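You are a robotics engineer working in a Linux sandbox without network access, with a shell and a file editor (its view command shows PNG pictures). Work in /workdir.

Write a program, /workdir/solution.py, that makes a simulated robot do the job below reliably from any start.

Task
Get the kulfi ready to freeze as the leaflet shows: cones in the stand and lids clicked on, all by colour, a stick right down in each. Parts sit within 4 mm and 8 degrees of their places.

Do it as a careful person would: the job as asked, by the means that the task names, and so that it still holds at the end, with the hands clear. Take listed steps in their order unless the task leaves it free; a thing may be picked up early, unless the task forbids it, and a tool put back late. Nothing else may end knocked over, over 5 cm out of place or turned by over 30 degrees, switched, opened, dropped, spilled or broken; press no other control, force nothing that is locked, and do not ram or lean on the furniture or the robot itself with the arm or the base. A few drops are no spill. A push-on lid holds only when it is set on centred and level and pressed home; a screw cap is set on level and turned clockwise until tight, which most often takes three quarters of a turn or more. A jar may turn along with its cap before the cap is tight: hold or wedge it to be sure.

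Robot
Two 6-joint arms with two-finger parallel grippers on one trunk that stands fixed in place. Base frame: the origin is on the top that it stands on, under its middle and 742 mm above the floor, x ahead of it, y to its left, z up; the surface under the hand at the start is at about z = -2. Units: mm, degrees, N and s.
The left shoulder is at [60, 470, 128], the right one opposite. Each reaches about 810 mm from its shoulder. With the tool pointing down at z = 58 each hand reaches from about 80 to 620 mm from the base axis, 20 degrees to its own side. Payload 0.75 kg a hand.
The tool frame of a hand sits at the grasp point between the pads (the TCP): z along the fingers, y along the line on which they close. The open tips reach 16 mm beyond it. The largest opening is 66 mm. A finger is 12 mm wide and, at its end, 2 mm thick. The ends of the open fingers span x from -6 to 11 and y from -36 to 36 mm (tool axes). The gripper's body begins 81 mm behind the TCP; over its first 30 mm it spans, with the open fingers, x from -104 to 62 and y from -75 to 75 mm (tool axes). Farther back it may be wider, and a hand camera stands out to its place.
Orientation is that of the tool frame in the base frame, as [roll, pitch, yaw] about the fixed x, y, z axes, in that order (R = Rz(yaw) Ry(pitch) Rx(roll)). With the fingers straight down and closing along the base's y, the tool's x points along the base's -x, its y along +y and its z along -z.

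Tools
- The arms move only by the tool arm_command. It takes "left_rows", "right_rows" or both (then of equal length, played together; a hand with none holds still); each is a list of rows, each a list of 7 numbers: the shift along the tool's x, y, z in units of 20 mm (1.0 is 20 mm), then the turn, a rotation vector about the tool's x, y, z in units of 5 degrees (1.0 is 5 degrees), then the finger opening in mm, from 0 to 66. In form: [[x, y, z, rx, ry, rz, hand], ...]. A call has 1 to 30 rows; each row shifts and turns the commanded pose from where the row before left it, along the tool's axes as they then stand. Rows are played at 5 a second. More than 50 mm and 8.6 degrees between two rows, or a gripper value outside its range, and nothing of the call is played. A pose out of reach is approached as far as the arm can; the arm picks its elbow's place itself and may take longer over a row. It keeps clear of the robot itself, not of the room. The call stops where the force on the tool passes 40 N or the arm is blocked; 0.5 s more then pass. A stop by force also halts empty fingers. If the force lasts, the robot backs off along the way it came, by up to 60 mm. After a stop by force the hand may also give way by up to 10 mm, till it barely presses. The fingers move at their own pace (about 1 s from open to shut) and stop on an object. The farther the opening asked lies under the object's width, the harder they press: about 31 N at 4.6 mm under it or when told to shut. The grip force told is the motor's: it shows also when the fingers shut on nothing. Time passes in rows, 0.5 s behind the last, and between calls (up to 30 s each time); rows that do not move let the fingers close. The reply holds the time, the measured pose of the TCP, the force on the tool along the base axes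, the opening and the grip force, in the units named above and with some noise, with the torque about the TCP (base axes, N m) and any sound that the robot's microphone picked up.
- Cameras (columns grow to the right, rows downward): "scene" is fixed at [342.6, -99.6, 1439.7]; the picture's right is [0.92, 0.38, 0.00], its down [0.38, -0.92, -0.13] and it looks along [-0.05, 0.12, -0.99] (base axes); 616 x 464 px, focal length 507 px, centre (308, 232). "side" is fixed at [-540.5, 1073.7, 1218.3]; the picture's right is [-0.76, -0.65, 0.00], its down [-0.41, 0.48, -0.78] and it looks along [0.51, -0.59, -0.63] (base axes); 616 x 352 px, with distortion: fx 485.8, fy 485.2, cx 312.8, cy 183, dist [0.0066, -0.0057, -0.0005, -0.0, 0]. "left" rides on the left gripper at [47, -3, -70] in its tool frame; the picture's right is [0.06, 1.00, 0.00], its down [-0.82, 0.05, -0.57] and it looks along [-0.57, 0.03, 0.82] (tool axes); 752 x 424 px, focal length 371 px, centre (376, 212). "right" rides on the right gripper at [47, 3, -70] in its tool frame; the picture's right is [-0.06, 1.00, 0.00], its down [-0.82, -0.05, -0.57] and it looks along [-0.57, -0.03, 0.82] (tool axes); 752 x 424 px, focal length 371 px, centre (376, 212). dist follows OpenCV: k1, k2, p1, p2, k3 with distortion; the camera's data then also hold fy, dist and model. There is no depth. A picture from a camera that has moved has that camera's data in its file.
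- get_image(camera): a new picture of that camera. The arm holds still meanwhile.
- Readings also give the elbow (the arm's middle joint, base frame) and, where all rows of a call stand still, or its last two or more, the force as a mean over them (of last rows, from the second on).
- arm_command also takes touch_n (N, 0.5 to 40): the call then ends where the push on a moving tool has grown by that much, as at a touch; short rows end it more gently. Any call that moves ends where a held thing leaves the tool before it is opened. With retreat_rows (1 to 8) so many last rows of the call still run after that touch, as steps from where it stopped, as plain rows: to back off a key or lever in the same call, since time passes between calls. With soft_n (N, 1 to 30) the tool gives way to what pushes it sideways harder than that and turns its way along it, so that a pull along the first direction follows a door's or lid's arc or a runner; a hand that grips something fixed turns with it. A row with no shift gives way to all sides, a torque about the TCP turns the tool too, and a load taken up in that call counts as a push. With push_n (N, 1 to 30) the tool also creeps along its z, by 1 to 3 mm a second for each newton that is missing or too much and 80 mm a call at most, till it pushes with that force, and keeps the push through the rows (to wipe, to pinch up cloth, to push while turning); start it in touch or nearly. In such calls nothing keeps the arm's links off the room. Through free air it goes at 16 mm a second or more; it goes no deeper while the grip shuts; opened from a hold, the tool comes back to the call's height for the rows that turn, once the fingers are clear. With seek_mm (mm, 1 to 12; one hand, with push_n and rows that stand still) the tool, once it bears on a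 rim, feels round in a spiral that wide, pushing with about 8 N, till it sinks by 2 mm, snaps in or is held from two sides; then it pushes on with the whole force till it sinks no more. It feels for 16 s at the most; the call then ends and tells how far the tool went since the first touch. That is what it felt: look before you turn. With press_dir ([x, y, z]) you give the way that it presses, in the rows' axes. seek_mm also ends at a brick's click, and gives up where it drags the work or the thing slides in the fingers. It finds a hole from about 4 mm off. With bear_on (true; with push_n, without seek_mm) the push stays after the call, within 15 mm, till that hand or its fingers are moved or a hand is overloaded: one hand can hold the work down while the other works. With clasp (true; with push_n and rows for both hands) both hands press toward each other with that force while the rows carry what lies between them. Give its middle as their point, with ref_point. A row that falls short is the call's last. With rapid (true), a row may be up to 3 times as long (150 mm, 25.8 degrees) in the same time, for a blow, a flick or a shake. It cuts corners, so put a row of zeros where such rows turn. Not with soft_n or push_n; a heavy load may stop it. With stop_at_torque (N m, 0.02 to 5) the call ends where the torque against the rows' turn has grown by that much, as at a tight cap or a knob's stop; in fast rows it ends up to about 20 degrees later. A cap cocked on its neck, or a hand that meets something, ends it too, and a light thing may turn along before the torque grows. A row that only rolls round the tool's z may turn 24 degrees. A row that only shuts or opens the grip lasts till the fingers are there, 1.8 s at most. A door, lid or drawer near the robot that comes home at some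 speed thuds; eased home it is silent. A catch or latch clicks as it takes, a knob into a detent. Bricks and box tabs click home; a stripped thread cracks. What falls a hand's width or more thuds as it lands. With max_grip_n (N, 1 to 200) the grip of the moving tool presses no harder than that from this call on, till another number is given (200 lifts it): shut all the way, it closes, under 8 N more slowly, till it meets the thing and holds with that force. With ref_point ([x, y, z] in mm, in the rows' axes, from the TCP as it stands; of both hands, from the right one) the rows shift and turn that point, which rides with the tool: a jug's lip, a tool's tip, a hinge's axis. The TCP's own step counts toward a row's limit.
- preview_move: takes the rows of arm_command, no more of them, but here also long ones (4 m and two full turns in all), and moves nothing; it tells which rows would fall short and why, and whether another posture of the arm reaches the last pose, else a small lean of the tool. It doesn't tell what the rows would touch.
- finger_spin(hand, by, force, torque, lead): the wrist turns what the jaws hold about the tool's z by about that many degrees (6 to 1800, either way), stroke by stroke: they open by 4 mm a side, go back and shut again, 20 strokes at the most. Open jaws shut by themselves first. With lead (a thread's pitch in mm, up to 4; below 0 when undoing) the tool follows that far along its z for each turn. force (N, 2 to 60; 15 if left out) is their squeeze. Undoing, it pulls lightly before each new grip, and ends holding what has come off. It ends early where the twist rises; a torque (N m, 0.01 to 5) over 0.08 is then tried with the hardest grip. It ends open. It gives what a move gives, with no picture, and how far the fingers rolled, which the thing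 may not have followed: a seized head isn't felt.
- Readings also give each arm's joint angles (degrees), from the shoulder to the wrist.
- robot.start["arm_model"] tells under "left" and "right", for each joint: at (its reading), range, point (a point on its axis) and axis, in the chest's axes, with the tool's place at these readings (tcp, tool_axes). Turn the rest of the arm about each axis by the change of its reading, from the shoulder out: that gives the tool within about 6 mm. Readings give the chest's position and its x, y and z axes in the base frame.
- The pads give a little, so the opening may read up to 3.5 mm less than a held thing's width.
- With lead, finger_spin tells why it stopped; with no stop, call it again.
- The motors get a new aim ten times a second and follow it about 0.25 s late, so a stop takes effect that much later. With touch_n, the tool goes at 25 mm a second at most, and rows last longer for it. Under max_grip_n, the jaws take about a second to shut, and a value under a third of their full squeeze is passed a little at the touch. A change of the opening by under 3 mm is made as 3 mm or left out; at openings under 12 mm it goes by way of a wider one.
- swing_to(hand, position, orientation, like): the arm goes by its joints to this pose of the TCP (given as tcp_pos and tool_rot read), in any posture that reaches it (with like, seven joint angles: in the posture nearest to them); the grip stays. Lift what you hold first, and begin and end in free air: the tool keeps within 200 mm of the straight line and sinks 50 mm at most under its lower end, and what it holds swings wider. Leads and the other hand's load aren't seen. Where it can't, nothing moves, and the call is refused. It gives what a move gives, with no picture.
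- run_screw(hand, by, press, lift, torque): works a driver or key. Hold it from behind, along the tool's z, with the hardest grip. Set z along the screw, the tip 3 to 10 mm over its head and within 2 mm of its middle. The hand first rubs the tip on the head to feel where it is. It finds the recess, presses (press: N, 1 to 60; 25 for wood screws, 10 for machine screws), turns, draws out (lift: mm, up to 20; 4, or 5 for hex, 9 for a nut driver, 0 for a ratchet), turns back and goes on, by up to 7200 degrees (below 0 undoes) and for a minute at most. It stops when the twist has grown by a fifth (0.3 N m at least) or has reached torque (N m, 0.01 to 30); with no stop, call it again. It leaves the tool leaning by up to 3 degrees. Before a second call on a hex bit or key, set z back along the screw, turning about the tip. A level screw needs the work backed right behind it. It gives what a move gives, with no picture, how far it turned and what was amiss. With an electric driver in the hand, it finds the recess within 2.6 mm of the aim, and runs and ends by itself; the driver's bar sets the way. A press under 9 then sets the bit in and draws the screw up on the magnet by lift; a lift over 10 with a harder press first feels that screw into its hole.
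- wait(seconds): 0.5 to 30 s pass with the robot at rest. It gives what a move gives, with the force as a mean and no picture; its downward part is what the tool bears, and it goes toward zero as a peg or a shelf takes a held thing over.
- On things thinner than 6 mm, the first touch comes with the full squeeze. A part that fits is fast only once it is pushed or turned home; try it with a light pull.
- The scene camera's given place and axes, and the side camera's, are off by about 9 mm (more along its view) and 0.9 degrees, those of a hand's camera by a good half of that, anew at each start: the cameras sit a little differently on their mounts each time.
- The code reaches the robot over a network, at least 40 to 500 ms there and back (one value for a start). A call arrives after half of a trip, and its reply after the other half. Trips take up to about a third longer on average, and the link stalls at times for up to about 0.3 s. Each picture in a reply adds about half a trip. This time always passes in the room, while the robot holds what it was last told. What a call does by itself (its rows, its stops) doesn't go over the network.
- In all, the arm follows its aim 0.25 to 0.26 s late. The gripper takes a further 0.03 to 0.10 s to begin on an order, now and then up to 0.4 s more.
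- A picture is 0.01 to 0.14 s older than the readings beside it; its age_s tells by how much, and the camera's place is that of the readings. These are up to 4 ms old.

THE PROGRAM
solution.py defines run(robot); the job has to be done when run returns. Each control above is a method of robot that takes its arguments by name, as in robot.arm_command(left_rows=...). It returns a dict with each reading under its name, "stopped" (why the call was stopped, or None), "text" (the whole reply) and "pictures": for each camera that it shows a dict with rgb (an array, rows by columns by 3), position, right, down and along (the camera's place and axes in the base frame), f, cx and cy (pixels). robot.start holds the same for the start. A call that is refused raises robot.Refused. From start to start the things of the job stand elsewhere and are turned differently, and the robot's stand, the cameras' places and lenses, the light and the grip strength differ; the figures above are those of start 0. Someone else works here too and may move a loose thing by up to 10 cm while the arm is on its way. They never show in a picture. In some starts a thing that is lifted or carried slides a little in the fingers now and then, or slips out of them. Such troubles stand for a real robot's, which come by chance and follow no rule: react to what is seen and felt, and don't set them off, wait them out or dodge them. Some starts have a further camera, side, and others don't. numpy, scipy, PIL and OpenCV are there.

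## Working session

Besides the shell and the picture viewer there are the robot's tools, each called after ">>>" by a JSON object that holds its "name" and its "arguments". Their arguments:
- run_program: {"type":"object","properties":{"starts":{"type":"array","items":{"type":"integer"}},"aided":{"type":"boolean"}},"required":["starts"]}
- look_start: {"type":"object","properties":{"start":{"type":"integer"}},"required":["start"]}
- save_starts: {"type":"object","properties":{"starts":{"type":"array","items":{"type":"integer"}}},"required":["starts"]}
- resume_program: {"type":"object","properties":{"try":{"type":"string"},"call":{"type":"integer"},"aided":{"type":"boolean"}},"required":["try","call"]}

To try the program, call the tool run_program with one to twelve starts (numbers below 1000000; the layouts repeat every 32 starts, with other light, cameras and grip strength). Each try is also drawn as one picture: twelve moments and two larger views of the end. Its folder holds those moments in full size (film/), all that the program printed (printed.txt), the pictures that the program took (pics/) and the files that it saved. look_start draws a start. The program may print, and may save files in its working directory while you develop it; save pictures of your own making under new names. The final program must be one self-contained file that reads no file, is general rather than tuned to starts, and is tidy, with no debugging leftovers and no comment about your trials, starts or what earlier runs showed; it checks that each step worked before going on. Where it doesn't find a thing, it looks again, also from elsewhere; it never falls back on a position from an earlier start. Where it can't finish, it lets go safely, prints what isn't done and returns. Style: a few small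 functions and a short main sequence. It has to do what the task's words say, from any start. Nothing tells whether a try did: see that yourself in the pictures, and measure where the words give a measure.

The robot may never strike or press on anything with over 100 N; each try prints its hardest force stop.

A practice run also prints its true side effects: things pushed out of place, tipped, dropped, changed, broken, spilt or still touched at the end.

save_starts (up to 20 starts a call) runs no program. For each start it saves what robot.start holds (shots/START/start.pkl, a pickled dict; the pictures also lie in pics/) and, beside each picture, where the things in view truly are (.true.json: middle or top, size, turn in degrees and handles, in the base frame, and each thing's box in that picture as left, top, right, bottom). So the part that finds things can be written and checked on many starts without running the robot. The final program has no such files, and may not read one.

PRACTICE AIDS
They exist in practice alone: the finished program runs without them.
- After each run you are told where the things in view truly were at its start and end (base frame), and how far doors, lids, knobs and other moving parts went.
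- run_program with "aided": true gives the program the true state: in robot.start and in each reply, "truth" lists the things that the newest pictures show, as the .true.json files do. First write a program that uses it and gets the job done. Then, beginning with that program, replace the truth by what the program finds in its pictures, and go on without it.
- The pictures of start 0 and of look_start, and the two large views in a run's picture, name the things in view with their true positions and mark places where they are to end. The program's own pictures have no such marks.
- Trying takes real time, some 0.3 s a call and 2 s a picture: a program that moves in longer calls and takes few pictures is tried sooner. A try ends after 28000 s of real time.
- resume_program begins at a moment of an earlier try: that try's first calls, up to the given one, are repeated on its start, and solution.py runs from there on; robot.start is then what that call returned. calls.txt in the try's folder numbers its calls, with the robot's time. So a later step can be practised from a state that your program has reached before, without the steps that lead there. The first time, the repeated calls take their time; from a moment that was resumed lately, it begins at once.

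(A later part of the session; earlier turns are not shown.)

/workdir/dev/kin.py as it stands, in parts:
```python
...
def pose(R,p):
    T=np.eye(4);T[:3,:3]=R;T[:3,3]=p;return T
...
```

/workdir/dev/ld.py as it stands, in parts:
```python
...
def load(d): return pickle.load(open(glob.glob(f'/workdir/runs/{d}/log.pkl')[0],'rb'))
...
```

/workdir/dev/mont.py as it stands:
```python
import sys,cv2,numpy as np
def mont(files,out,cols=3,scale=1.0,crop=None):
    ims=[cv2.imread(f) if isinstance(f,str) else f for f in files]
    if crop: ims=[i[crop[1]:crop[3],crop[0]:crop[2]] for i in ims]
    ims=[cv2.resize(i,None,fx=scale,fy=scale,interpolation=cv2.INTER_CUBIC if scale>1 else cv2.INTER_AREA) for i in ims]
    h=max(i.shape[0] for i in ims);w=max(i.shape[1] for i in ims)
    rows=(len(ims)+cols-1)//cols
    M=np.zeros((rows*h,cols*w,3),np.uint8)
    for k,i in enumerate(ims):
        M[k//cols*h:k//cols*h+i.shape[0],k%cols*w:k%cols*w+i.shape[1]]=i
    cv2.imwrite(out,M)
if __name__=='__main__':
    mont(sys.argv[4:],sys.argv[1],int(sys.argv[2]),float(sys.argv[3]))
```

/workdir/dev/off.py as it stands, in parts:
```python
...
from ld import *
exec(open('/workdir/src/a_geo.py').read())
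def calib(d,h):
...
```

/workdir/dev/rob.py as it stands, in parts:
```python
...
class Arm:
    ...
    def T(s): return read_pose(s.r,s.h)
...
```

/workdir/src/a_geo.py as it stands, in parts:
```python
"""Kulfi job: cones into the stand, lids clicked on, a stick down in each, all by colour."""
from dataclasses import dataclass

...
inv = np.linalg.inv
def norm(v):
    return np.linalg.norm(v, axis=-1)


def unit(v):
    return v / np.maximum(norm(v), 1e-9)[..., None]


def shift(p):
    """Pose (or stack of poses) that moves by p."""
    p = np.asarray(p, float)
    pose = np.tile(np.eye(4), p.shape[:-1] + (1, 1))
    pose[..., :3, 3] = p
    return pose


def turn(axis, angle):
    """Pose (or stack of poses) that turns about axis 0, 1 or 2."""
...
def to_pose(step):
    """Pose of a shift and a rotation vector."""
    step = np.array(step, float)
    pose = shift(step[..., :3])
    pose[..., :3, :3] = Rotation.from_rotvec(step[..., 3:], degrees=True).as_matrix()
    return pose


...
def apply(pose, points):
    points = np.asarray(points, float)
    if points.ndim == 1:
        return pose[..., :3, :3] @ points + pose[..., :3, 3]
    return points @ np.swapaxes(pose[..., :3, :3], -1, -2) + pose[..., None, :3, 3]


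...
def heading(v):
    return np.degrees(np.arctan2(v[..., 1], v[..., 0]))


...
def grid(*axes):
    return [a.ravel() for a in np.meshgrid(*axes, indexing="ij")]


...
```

View /tmp/m.png

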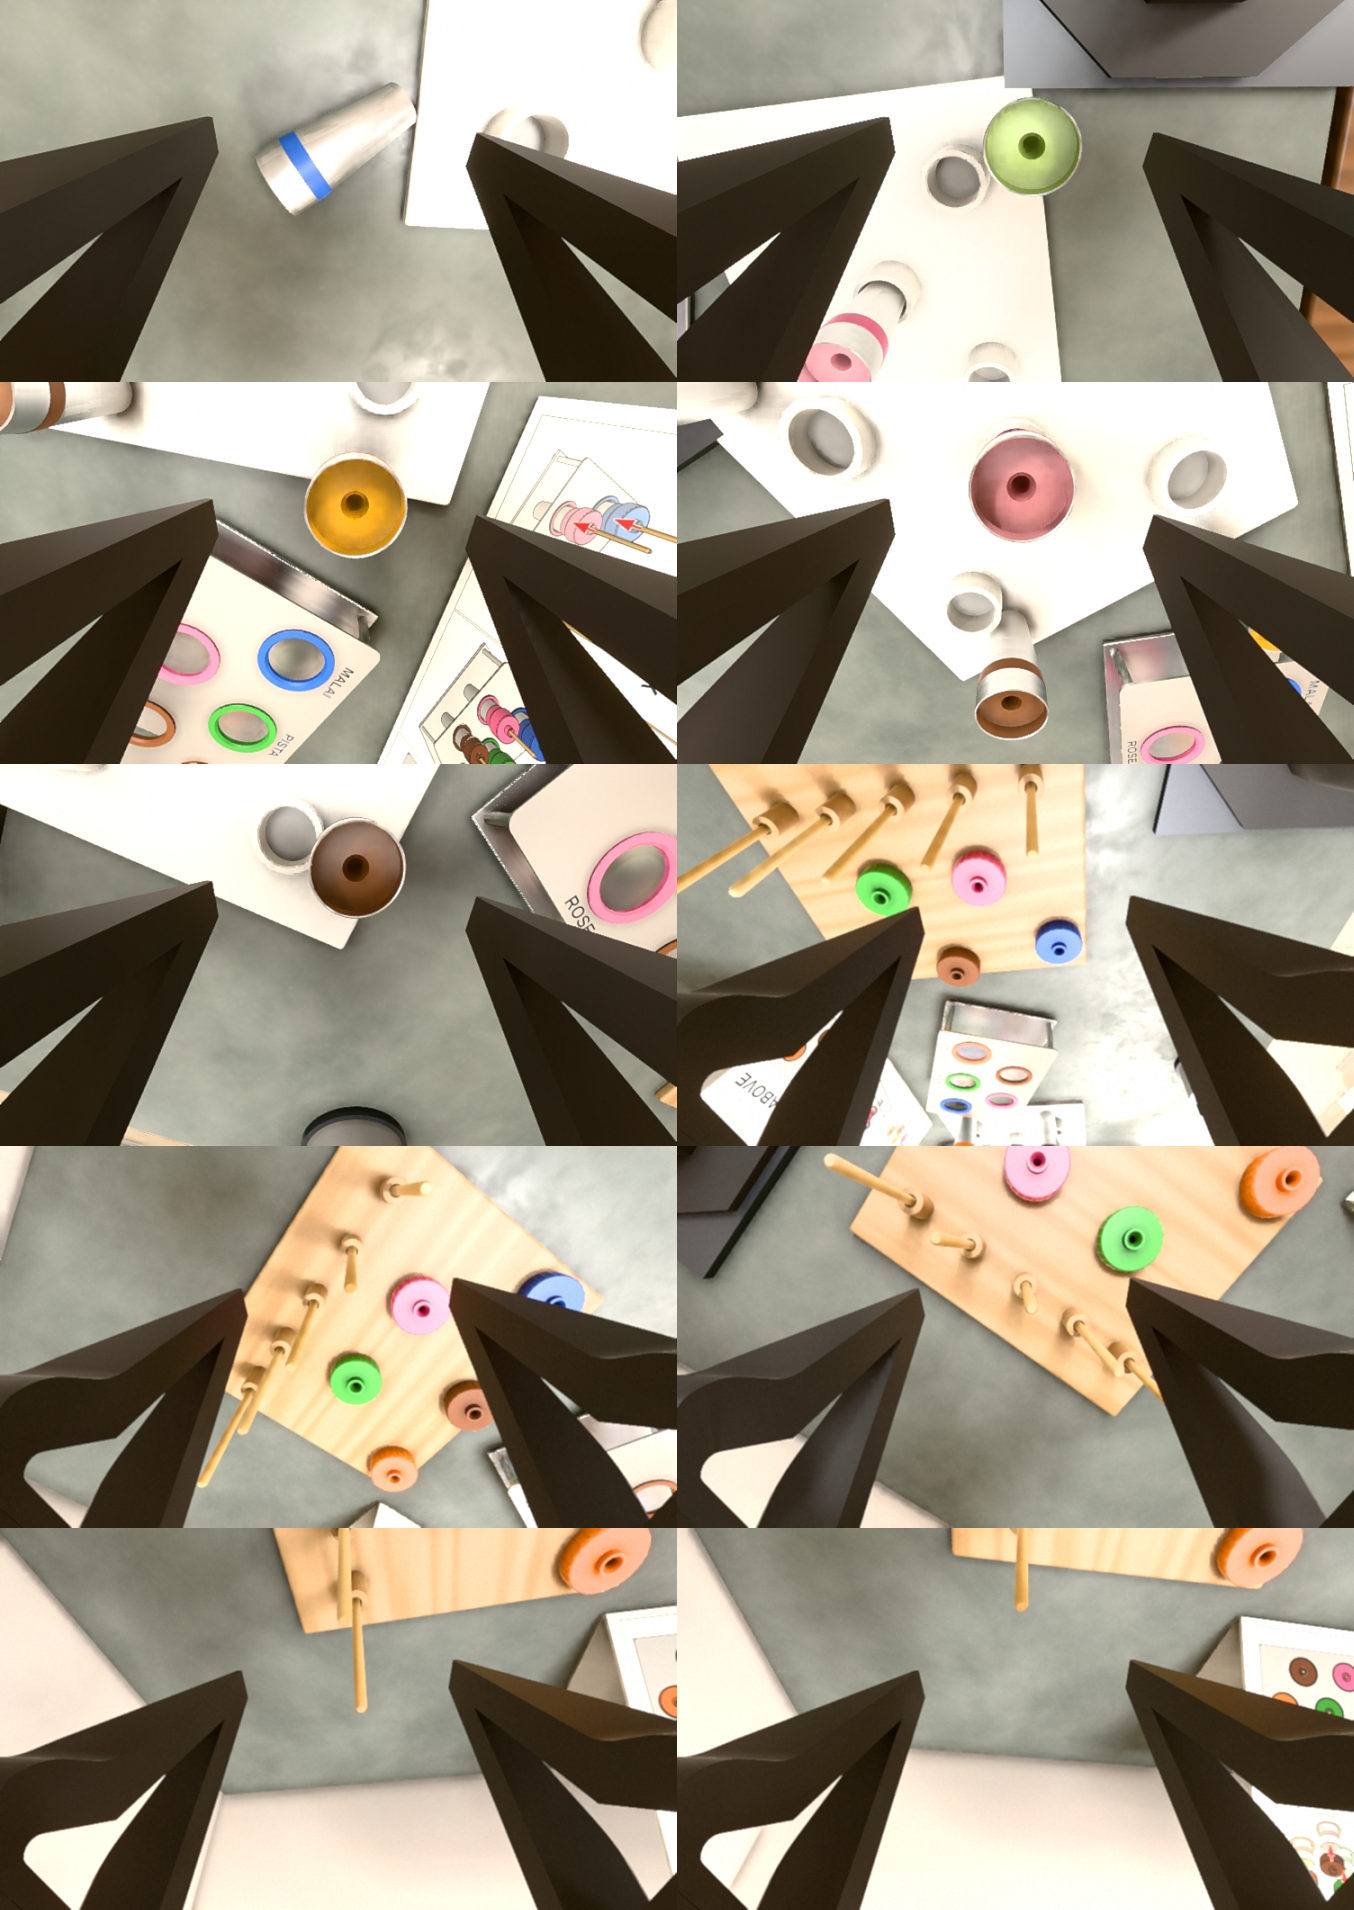

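```bash
cd /workdir; cat > src/b_vis.py <<'E'


def solve(residual, sizes, rounds=4):
    """Values of about the given sizes that make the residual small, heeding outliers little."""
    x, steps = np.zeros(len(sizes)), np.eye(len(sizes))
    for _ in range(rounds):
        r = residual(x * sizes)
        slope = np.array([(residual((x + 1e-3 * step) * sizes) - r) / 1e-3 for step in steps])
        weight = 1 / (1 + (r / max(1, 2 * np.median(np.abs(np.r_[r, 0])))) ** 2)
        x -= np.linalg.solve(slope * weight @ slope.T + steps, slope * weight @ r + x)
    return x * sizes


# ---------------------------------------------------------------- the parts

HUES = {"blue": -138, "pink": -22, "green": 122, "brown": 19, "orange": 24}
HOLES = dict(zip(HUES, np.array([[-77.5, 32.4, 0], [-38.75, -32.4, 0], [0, 32.4, 0], [38.75, -32.4, 0], [77.5, 32.4, 0]])))
STAND_SIZE = np.array([230, 150, 54.0])
PROFILES = {  # (radius, height) round the outside of each turned part, from below
    "ring": [(40, -1.2), (24.9, -1.2), (24.9, 0), (19, 0), (19, -1)],
    "cone": [(0, 0), (12, 0), (17.8, 61), (18.6, 69), (20.2, 85), (19.5, 85), (19, 77), (4.5, 77), (4.5, 70)],
    "lid": [(0, 0), (24.3, 0), (24.3, 14), (6.5, 14), (6.5, 22), (4.5, 22), (4.5, 14)],
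    "stick": [(0, 0), (2, 0.8), (3, 3), (3, 132), (2, 134.2), (0, 135)],
}


@dataclass(eq=False)
class Thing:
    kind: str
    colour: str
    pose: np.ndarray
    support: float = 0.0  # the share of its outline that the pictures bear out


def outline(kind, eye, count=48):
    """Places and directions of the edges of a part, seen from eye, all in its own frame."""
    if kind == "stand":
        return np.concatenate([outline("ring", eye - hole) + np.r_[hole, 0, 0, 0] for hole in HOLES.values()])
    r, z = np.array(PROFILES[kind], float).T
    dr, dz = np.diff(r), np.diff(z)
    out = turn(2, heading(eye) + (np.arange(count) + 0.5) * 360 / count)[:, :3, 0]
    facing = dz[:, None] * (out @ eye - r[:-1, None]) - (dr * (eye[2] - z[:-1]))[:, None] > 0
    edges = []
    for i in range(1, len(r) - 1):
        convex = dr[i - 1] * dz[i] > dz[i - 1] * dr[i]
        seen = facing[i - 1] | facing[i] if convex else facing[i - 1] & facing[i]
        edges.append(np.c_[r[i] * out + z[i] * Z, np.cross(Z, out)][seen][::1 if r[i] > 10 else 2 if r[i] > 3 else 6])
    for i in np.flatnonzero(dz > 5):
        cos = (r[i] + dr[i] / dz[i] * (eye[2] - z[i])) / max(norm(eye[:2]), 1e-6)
        for sign in (-1, 1) if abs(cos) < 1 else ():
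            ends = np.outer(r[i:i + 2], turn(2, heading(eye) + sign * np.degrees(np.arccos(cos)))[:3, 0]) + np.outer(z[i:i + 2], Z)
            edges.append([[*p, *unit(ends[1] - ends[0])] for p in np.linspace(*ends, int(dz[i] / 3) + 2)[1:-1]])
    return np.concatenate(edges)


# ---------------------------------------------------------------- pictures

OPPONENT = np.float32([[0.25, 0.25, 0.25], [1, -0.5, -0.5], [0, 0.866, -0.866]])


def sample(image, pixels):
    flat = np.float32(pixels).reshape(-1, pixels.shape[-2], 2)
    values = cv2.remap(image, flat, None, cv2.INTER_LINEAR, borderValue=(np.nan,) * 3)
    return values.reshape(pixels.shape[:-1] + image.shape[2:])


class View:
    """A hand camera's picture in brightness and two colour axes, with the fingers blanked."""

    def __init__(self, picture, camera, tool, opening):
        self.rgb, self.camera, self.eye = picture["rgb"], camera, camera[:3, 3]
        self.f, self.centre = picture["f"], np.array([picture["cx"], picture["cy"]]) - 0.5
        self.image = cv2.GaussianBlur(np.float32(self.rgb), (0, 0), 0.7) @ OPPONENT.T
        dark = np.uint8(cv2.blur(self.rgb, (3, 3)).max(2) < 75)
        fingers = np.zeros_like(dark)
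        for side in (-1, 1):
            corners = [[x, side * (opening / 2 + y), z] for z, wide, thick in ((19, 9, 6), (-25, 15, 30), (-45, 18, 48))
                       for x in (-wide, wide) for y in (-3, thick)]
            cv2.fillConvexPoly(fingers, cv2.convexHull(np.int32(self.project(apply(tool, corners)))), 1)
        self.image[cv2.dilate(fingers & dark, np.ones((5, 5), np.uint8)) > 0] = np.nan

    def project(self, points):
        local = (points - self.eye) @ self.camera[:3, :3]
        return local[..., :2] / np.maximum(local[..., 2:], 1) * self.f + self.centre
E
cat > dev/base.py <<'E'
import sys,pickle,glob,time;sys.path.insert(0,'/workdir/dev')
import numpy as np
np.set_printoptions(precision=2,suppress=True,linewidth=200)
from mont import mont
for f in sorted(glob.glob('/workdir/src/[a-y]_*.py')): exec(compile(open(f).read(),f,'exec'))
RUNS=[f'007_start{s}' for s in (1,3,7,10,19,21)]
def lv(run): return pickle.load(open(f'/workdir/dev/vw/{run}.pkl','rb'))
def V(e): return View(e['pic'],e['camera'],e['tool'],e['opening'])
def tpose(t):
    k=t['name'].split()[-1]
    if k=='stand': return shift([*t['centre'][:2],t['foot_top_z'][1]])@turn(2,t['yaw'])
    return shift(np.array(t['centre'])-Z*t['size'][2]/2)
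def crop(v,things,half=60,scale=4,at=None):
    c=v.project(apply(things[0].pose,outline(things[0].kind,apply(inv(things[0].pose),v.eye))[:,:3])) if at is None else v.project(np.array([at]))
    c=np.round((c.min(0)+c.max(0))/2)-half
    im=cv2.warpAffine(v.rgb[...,::-1].copy(),np.array([[scale,0,-c[0]*scale],[0,scale,-c[1]*scale]],float),(int(2*half*scale),)*2,flags=cv2.INTER_CUBIC)
    for t in things:
        for p in (v.project(apply(t.pose,outline(t.kind,apply(inv(t.pose),v.eye))[:,:3]))-c)*scale:
            if np.abs(p).max()<1e4: cv2.circle(im,tuple(np.int32(np.round(p))),1,(255,0,255) if t.colour not in('pink',) else (255,0,0),-1)
    return im
E
cat > dev/t2.py <<'E'
from base import *
out=[]
for run in RUNS[:5]:
    A=lv(run)
    for kind in('cone','lid','stick'):
      best=[]
      for e in A:
        for t in e['truth']:
            if not t['name'].endswith(kind) or t['tilt']>2: continue
            P=tpose(t);c=np.array(t['centre'])+(Z*60 if kind=='stick' else 0);l=(c-e['camera'][:3,3])@e['camera'][:3,:3]
            u=l[:2]/l[2]*371+[376,212]
            if l[2]>0 and 80<u[0]<670 and 50<u[1]<130: best.append((l[2]-60*np.hypot(*unit(c-e['camera'][:3,3])[:2])*3,id(e),e,t,c))
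      _,_,e,t,c=min(best,key=lambda b:b[:2])
      out.append(crop(V(e),[],60,3,at=c))
mont([out[i*3+k] for k in range(3) for i in range(5)],'/tmp/m.png',5)
E
python dev/t2.py
```

```text
(no output)
```

View /tmp/m.png

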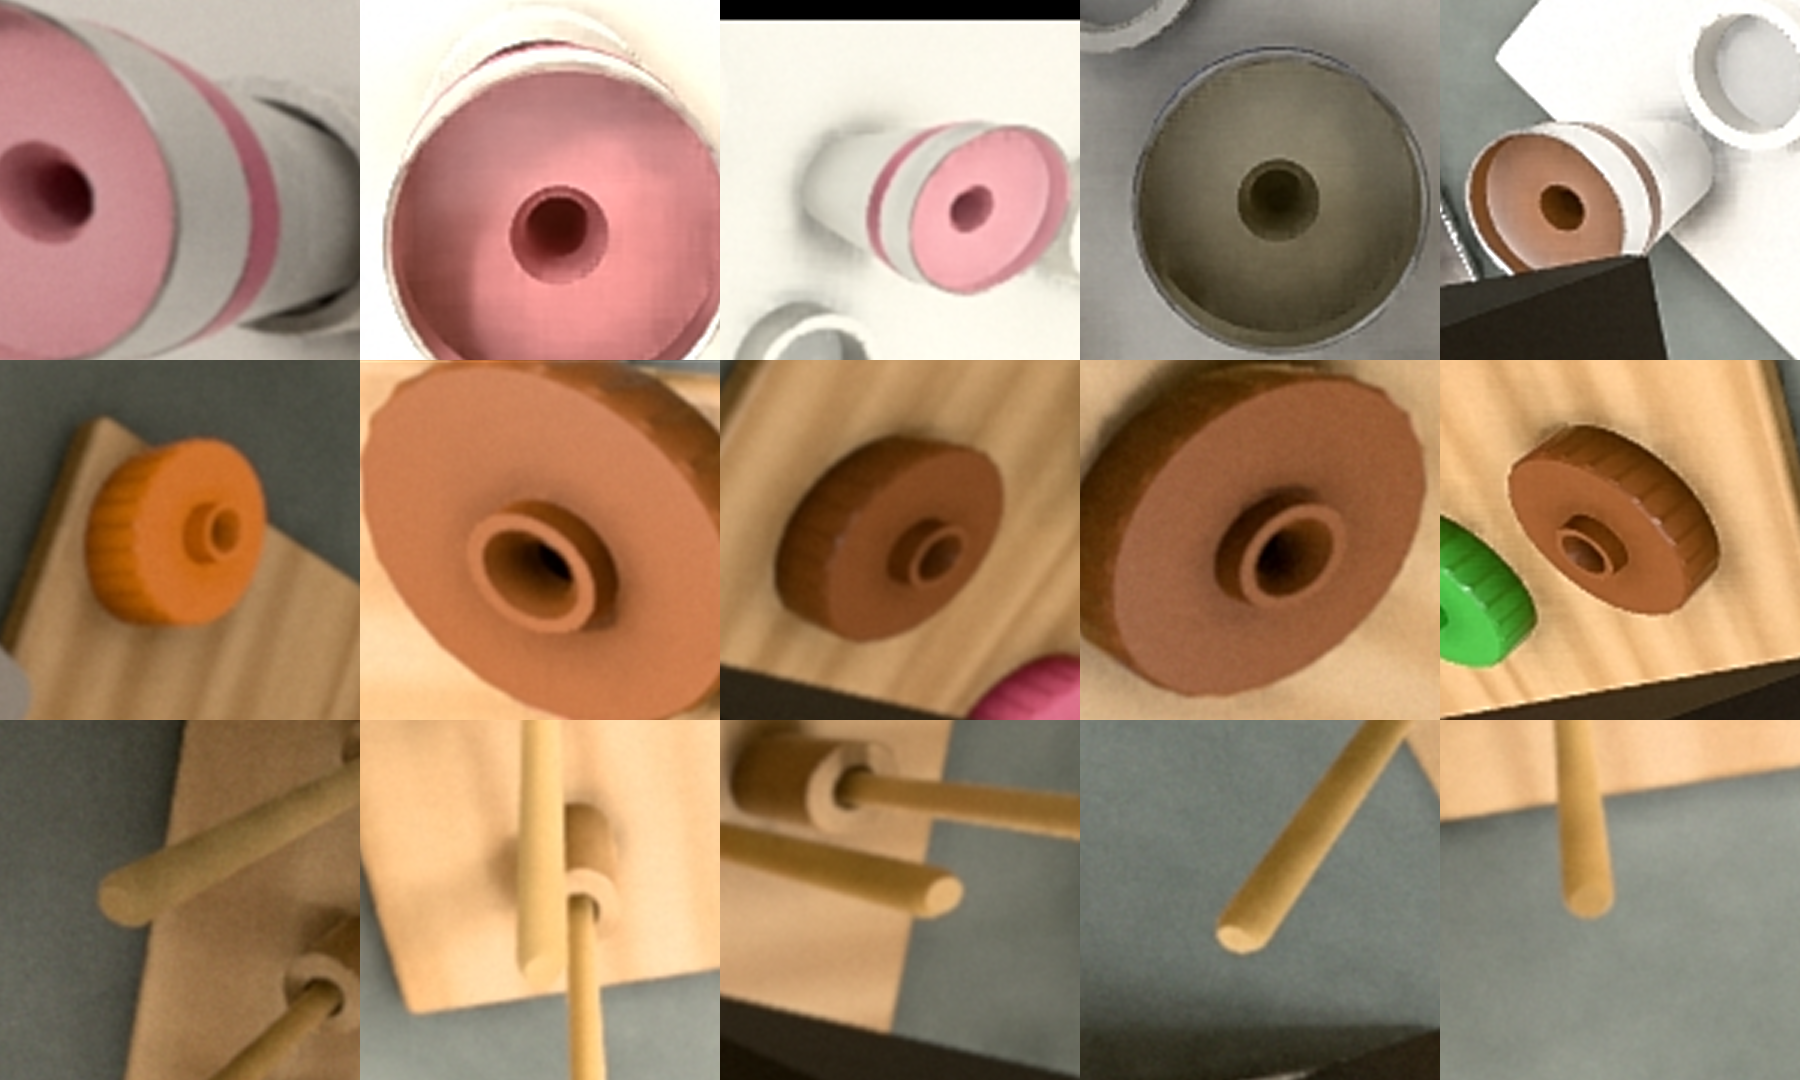

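```bash
cd /workdir; python - <<'E'
s=open('src/b_vis.py').read()
s=s.replace('''np.ones((5, 5), np.uint8)) > 0] = np.nan
''','''np.ones((5, 5), np.uint8)) > 0] = np.nan
        gx, gy = (cv2.Sobel(self.image, -1, *order, scale=1 / 8) for order in ((1, 0), (0, 1)))
        xx, xy, yy = (gx * gx).sum(2), (gx * gy).sum(2), (gy * gy).sum(2)
        self.grain = np.dstack([xx - yy, 2 * xy]) / (xx + yy + 12)[..., None]  # edge direction, as a doubled angle
''')
s+='''
    def expect(self, thing):
        """The thing's edge points in the room, and their normals in the picture."""
        edges = outline(thing.kind, apply(inv(thing.pose), self.eye))
        points, ahead = apply(thing.pose, edges[:, :3]), apply(thing.pose, edges[:, :3] + edges[:, 3:])
        return points, unit(self.project(ahead) - self.project(points))[:, ::-1] * [1, -1]

    def agreement(self, pixels, normals):
        """1 where an edge with that normal runs, about 0 elsewhere, nan out of sight."""
        grain, (nx, ny) = sample(self.grain, pixels), normals.T[..., None]
        return grain[..., 0] * (nx * nx - ny * ny) + grain[..., 1] * 2 * nx * ny

    def match(self, thing, reach, offset):
        """Edge points with the pixels and normals of the edges found near them, and how many were in sight."""
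        points, normals = self.expect(thing)
        pixels, steps = self.project(points) + offset, np.arange(-reach - 1, reach + 1.1, 0.5)
        lines = pixels[:, None] + normals[:, None] * steps[:, None]
        strip, agree = sample(self.image, lines), self.agreement(lines, normals)[:, 2:-2]
        slope = norm(strip[:, 2:] - strip[:, :-2])
        a, b, c = slope[:, :-2], slope[:, 1:-1], slope[:, 2:]
        merit = np.where((b >= a) & (b > c) & (agree > 0.2), np.sqrt(b) / (1 + (2 * steps[2:-2] / reach) ** 2), 0)
        found = np.flatnonzero(merit.any(1))
        best = found, merit.argmax(1)[found]
        peak = steps[2:-2][best[1]] + (a - c)[best] / (a - 2 * b + c)[best] / 4
        return points[found], pixels[found] + normals[found] * peak[:, None], normals[found], np.isfinite(agree).all(1).sum()


def fit(thing, views, freedom, reaches=(6, 4, 3, 2)):
    """The thing, moved to where its outline lies on the edges in the views; each view may be a little off."""
    thing, offsets = replace(thing), np.zeros((len(views), 2))
    start, pivot = thing.pose, shift(apply(thing.pose, MIDDLE[thing.kind] * Z))

    def misses(x):
        moved = pivot @ to_pose(x[:6]) @ inv(pivot) @ start @ inv(thing.pose)
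        return np.concatenate([((view.project(apply(moved, points)) + offset - pixels) * normals).sum(1) / 0.6
                               for view, offset, (points, pixels, normals, _) in zip(views, x[6:].reshape(-1, 2), matches)])

    for reach in reaches:
        matches = [view.match(thing, reach, offset) for view, offset in zip(views, offsets)]
        x = solve(misses, np.r_[freedom, [1.0 * (len(views) > 1)] * offsets.size])
        thing.support = np.sum(np.abs(misses(x)) < 1.7) / (sum(match[3] for match in matches) + 15)
        thing.pose, offsets = pivot @ to_pose(x[:6]) @ inv(pivot) @ start, x[6:].reshape(-1, 2)
    thing.offsets = offsets
    return thing
'''
s=s.replace('''

@dataclass(eq=False)
class Thing''','''MIDDLE = {"stand": 0, "ring": 0, "cone": 70, "lid": 11, "stick": 67.5}


@dataclass(eq=False)
class Thing''')
s=s.replace("(6.5, 14), (6.5, 22), (4.5, 22), (4.5, 14)","(7.5, 16), (7.2, 22), (5.7, 22), (4.5, 17)").replace("(24.3, 14)","(24.3, 16)").replace('[(0, 0), (2, 0.8), (3, 3), (3, 132), (2, 134.2), (0, 135)]','[(0, 0), (2.4, 0), (3, 2), (3, 133), (2.4, 135), (0, 135)]').replace('(4.5, 77), (4.5, 70)','(5, 77), (5, 70)')
open('src/b_vis.py','w').write(s)
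s=open('src/a_geo.py').read().replace('import dataclass','import dataclass, replace');open('src/a_geo.py','w').write(s)
E
cat > dev/t3.py <<'E'
from base import *
# measure profiles
data={'cone':[],'lid':[],'stick':[]}
for run in RUNS:
    A=lv(run);VV={}
    for t in A[0]['truth']:
        kind=t['name'].split()[-1]
        if kind not in data or t['tilt']>2: continue
        c=np.array(t['centre']);L=[]
        for e in A:
            if (e['h']=='left')!=(kind=='cone'): continue
            l=(c-e['camera'][:3,3])@e['camera'][:3,:3];u=l[:2]/l[2]*371+[376,212]
            if l[2]>0 and 40<u[0]<710 and 20<u[1]<150: L.append((l[2],id(e),e))
        L=sorted(L,key=lambda b:b[:2])[:3]
        if len(L)<3 or L[0][0]>230 or np.random.rand()<.5: continue
        vs=[VV.get(i) or VV.setdefault(i,V(e)) for _,i,e in L]
        data[kind].append([Thing(kind,t['name'].split()[0],tpose(t)),vs,tpose(t)])
    del A
out=[]
for kind,D in data.items():
    for it in range(8):
        P0=np.array(PROFILES[kind],float)
        rows=[];res=[]
        for d in D:
            d[0]=fit(d[0],d[1],[5,5,3,.01,.01,0],(6,4,3,2) if it==0 else (3,2))
            for v,o in zip(d[1],d[0].offsets):
                pts,px,n,_=v.match(d[0],3 if it<4 else 2,o);loc=apply(inv(d[0].pose),pts);r=norm(loc[:,:2])
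                e=((px-v.project(pts)-o)*n).sum(1)
                jr=((v.project(apply(d[0].pose,loc+unit(loc*[1,1,0])*.1))-v.project(pts))*n).sum(1)*10;jz=((v.project(pts+.1*Z)-v.project(pts))*n).sum(1)*10
                for k in range(len(e)):
                    dd=norm(P0-[r[k],loc[k,2]]);row=np.zeros_like(P0)
                    if dd.min()<1e-3: row[dd.argmin()]=jr[k],jz[k]
                    else:
                        i=np.argmin(dd[:-1]+dd[1:]-norm(np.diff(P0,axis=0)));w=dd[i+1]/(dd[i]+dd[i+1]);row[i,0]=w*jr[k];row[i+1,0]=(1-w)*jr[k]
                    rows.append(row.ravel());res.append(e[k])
        J=np.array(rows);e=np.array(res);x=np.zeros(J.shape[1])
        for _ in range(6):
            w=1/(1+((e-J@x)/.7)**2);x=np.linalg.solve(J.T*w@J+np.eye(len(x))*3,J.T*w@e)
        PROFILES[kind]=P0+x.reshape(-1,2)
    print(kind,len(D),PROFILES[kind].round(2).tolist())
    print(' sup',np.array([d[0].support for d in D]),'\n err',np.mean([d[0].pose[:3,3]-d[2][:3,3] for d in D],0),np.std([d[0].pose[:3,3]-d[2][:3,3] for d in D],0))
    out+=[crop(d[1][k%2],[d[0]],75,2.4) for k,d in enumerate(D[:5])]
mont(out,'/tmp/m.png',5)
E
time python dev/t3.py
```

```text
cone 2 [[0.0, 0.0], [12.74, 2.47], [19.24, 60.81], [19.77, 69.2], [19.23, 85.44], [19.48, 85.35], [19.45, 77.25], [5.77, 77.25], [5.0, 70.0]]
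 sup [0.77 0.84] 
 err [ 0.17 -0.92 -1.07] [0.68 0.63 0.28]
lid 7 [[0.0, 0.0], [23.91, 0.23], [23.58, 16.48], [8.23, 17.18], [6.27, 19.3], [5.37, 22.87], [4.5, 17.0]]
 sup [0.59 0.4  0.76 0.8  0.78 0.45 0.64] 
 err [ 1.43 -0.39 -2.63] [2.64 1.47 2.53]
stick 8 [[0.0, 0.0], [2.84, 0.18], [2.8, 0.46], [2.91, 132.47], [2.14, 135.21], [0.0, 135.0]]
 sup [0.56 0.55 0.36 0.6  0.62 0.75 0.66 0.44] 
 err [-0.17 -0.12 -1.53] [1.09 1.14 2.63]
real	0m4.640s
user	0m4.489s
sys	0m0.359s
```

View /tmp/m.png

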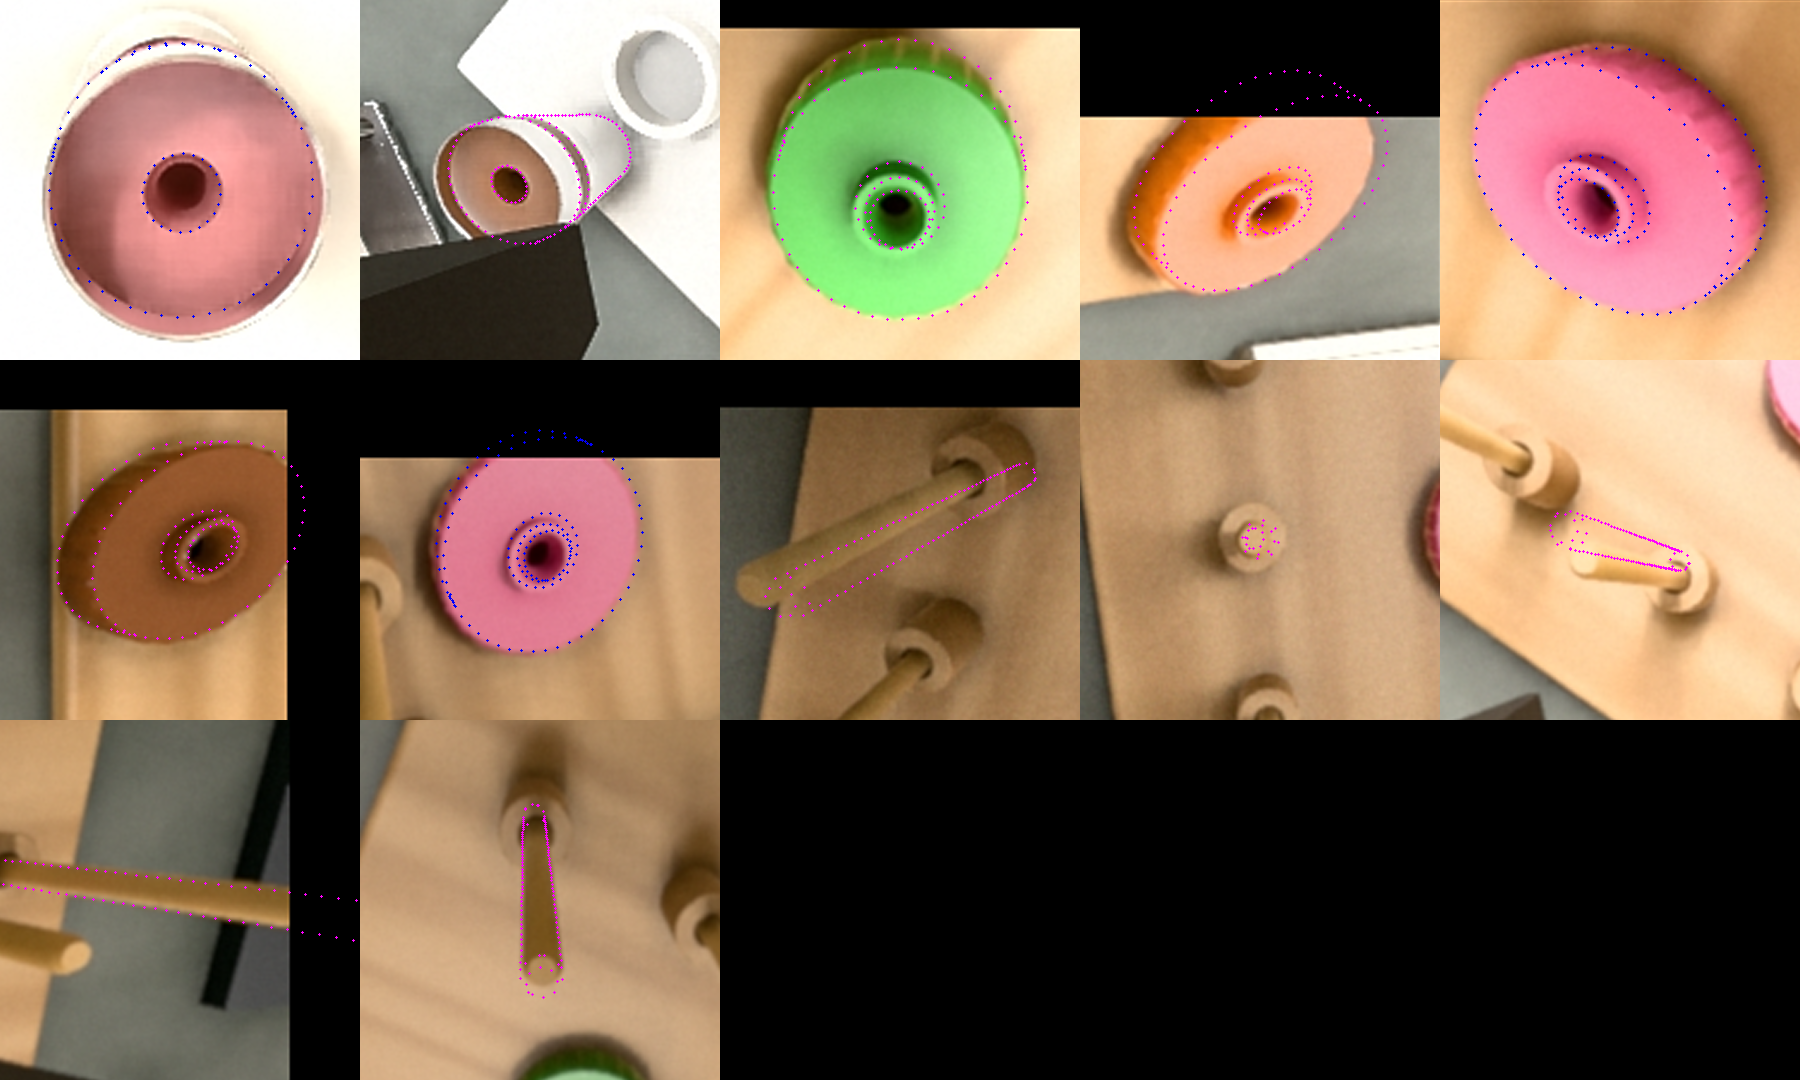

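```bash
cd /workdir; cat >> src/b_vis.py <<'E'


def sweep(thing, views, half, step=1.5):
    """The thing, slid level by up to half to where the views show its outline best."""
    ticks = np.arange(-half, half + 0.1, step)
    shifts, total, count = np.c_[*grid(ticks, ticks, 0)], np.zeros(len(ticks) ** 2), 40
    for view in views:
        points, normals = view.expect(thing)
        agree = view.agreement(view.project(points[:, None] + shifts), normals)
        total, count = total + np.nansum(agree, 0), count + np.isfinite(agree).sum(0)
    best = np.argmax(total / count)
    return replace(thing, pose=shift(shifts[best]) @ thing.pose, support=(total / count)[best])
E
cat > dev/t3.py <<'E'
from base import *
PROFILES['cone']=[(0, 0), (12, 0), (18.2, 61), (19, 69), (20.2, 85), (19.3, 85), (19, 78), (5, 78), (5, 70)]
out=[]
for kind in ('cone','lid','stick'):
    D=[]
    for run in RUNS:
        A=lv(run);n=0
        for e in sorted(A,key=lambda e:e['tag']!='near '+kind):
            if (e['h']=='left')!=(kind=='cone'): continue
            v=None
            for t in A[0]['truth']:
                if not t['name'].endswith(kind) or t['tilt']>2: continue
                c=np.array(t['centre']);l=(c-e['camera'][:3,3])@e['camera'][:3,:3];u=l[:2]/l[2]*371+[376,212]
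                if 0<l[2]<240 and (40<u[0]<710 and 30<u[1]<130 or abs(u[0]-376)<(u[1]/3+40) and 30<u[1]<380) and n<14:
                    v=v or V(e);n+=1
                    D.append([sweep(Thing(kind,t['name'].split()[0],tpose(t)),[v],9,.5),[v],tpose(t)])
        del A
    for it in range(12):
        P0=np.array(PROFILES[kind],float)
        rows=[];res=[]
        for d in D:
            d[0]=fit(d[0],d[1],[5,5,5,.01,.01,0],(4,3,2) if it==0 else (2,))
            if d[0].support<.4: continue
            for v,o in zip(d[1],d[0].offsets):
                pts,px,n,_=v.match(d[0],4 if it<4 else 2,o);loc=apply(inv(d[0].pose),pts);r=norm(loc[:,:2])
                e=((px-v.project(pts)-o)*n).sum(1)
                jr=((v.project(apply(d[0].pose,loc+unit(loc*[1,1,0])*.1))-v.project(pts))*n).sum(1)*10;jz=((v.project(pts+.1*Z)-v.project(pts))*n).sum(1)*10
                for k in range(len(e)):
                    dd=norm(P0-[r[k],loc[k,2]]);row=np.zeros_like(P0)
                    if dd.min()<1e-3: row[dd.argmin()]=jr[k],jz[k]
                    else:
                        i=np.argmin(dd[:-1]+dd[1:]-norm(np.diff(P0,axis=0)));w=dd[i+1]/(dd[i]+dd[i+1]);row[i,0]=w*jr[k];row[i+1,0]=(1-w)*jr[k]
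                    rows.append(row.ravel());res.append(e[k])
        J=np.array(rows);e=np.array(res)
        zs=[z for z in np.unique(P0[:,1]) if 0<z<P0[:,1].max()]
        B=np.array([np.c_[np.eye(len(P0))[i],0*P0[:,0]].ravel() for i in range(len(P0))]+[np.c_[0*P0[:,0],P0[:,1]==z].ravel() for z in zs]).T
        J=J@B;x=np.zeros(J.shape[1])
        for _ in range(6):
            w=1/(1+((e-J@x)/.7)**2);x=np.linalg.solve(J.T*w@J+np.eye(len(x))*3,J.T*w@e)
        PROFILES[kind]=P0+(B@x).reshape(-1,2)
    print(kind,len(D),PROFILES[kind].round(2).tolist())
    print(' sup',np.percentile([d[0].support for d in D],[0,10,50,90]),'\n err',np.median([d[0].pose[:3,3]-d[2][:3,3] for d in D],0),np.std([d[0].pose[:3,3]-d[2][:3,3] for d in D],0))
    out+=[crop(d[1][0],[d[0]],75,2.4) for k,d in enumerate(D[::len(D)//5][:5])]
mont(out,'/tmp/m.png',5)
E
time python dev/t3.py
```

```text
cone 23 [[0.0, 0.0], [12.4, 0.0], [18.5, 60.53], [19.71, 69.86], [19.97, 85.0], [19.0, 85.0], [19.16, 76.97], [5.7, 76.97], [5.0, 70.0]]
 sup [0.62 0.67 0.76 0.83] 
 err [ 1.18 -0.1   0.94] [2.52 2.49 0.73]
lid 19 [[0.0, 0.0], [24.52, 0.0], [23.81, 15.8], [8.06, 15.8], [7.71, 22.0], [5.62, 22.0], [4.5, 17.0]]
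 sup [0.71 0.72 0.79 0.83] 
 err [ 1.52 -0.02 -4.79] [3.05 2.26 1.97]
stick 70 [[0.0, 0.0], [2.06, 0.0], [2.88, 0.22], [3.11, 132.87], [2.14, 135.0], [0.0, 135.0]]
 sup [0.4  0.51 0.59 0.71] 
 err [2.99 0.61 2.39] [ 5.76  2.95 10.71]
real	0m11.441s
user	0m13.809s
sys	0m0.356s
```

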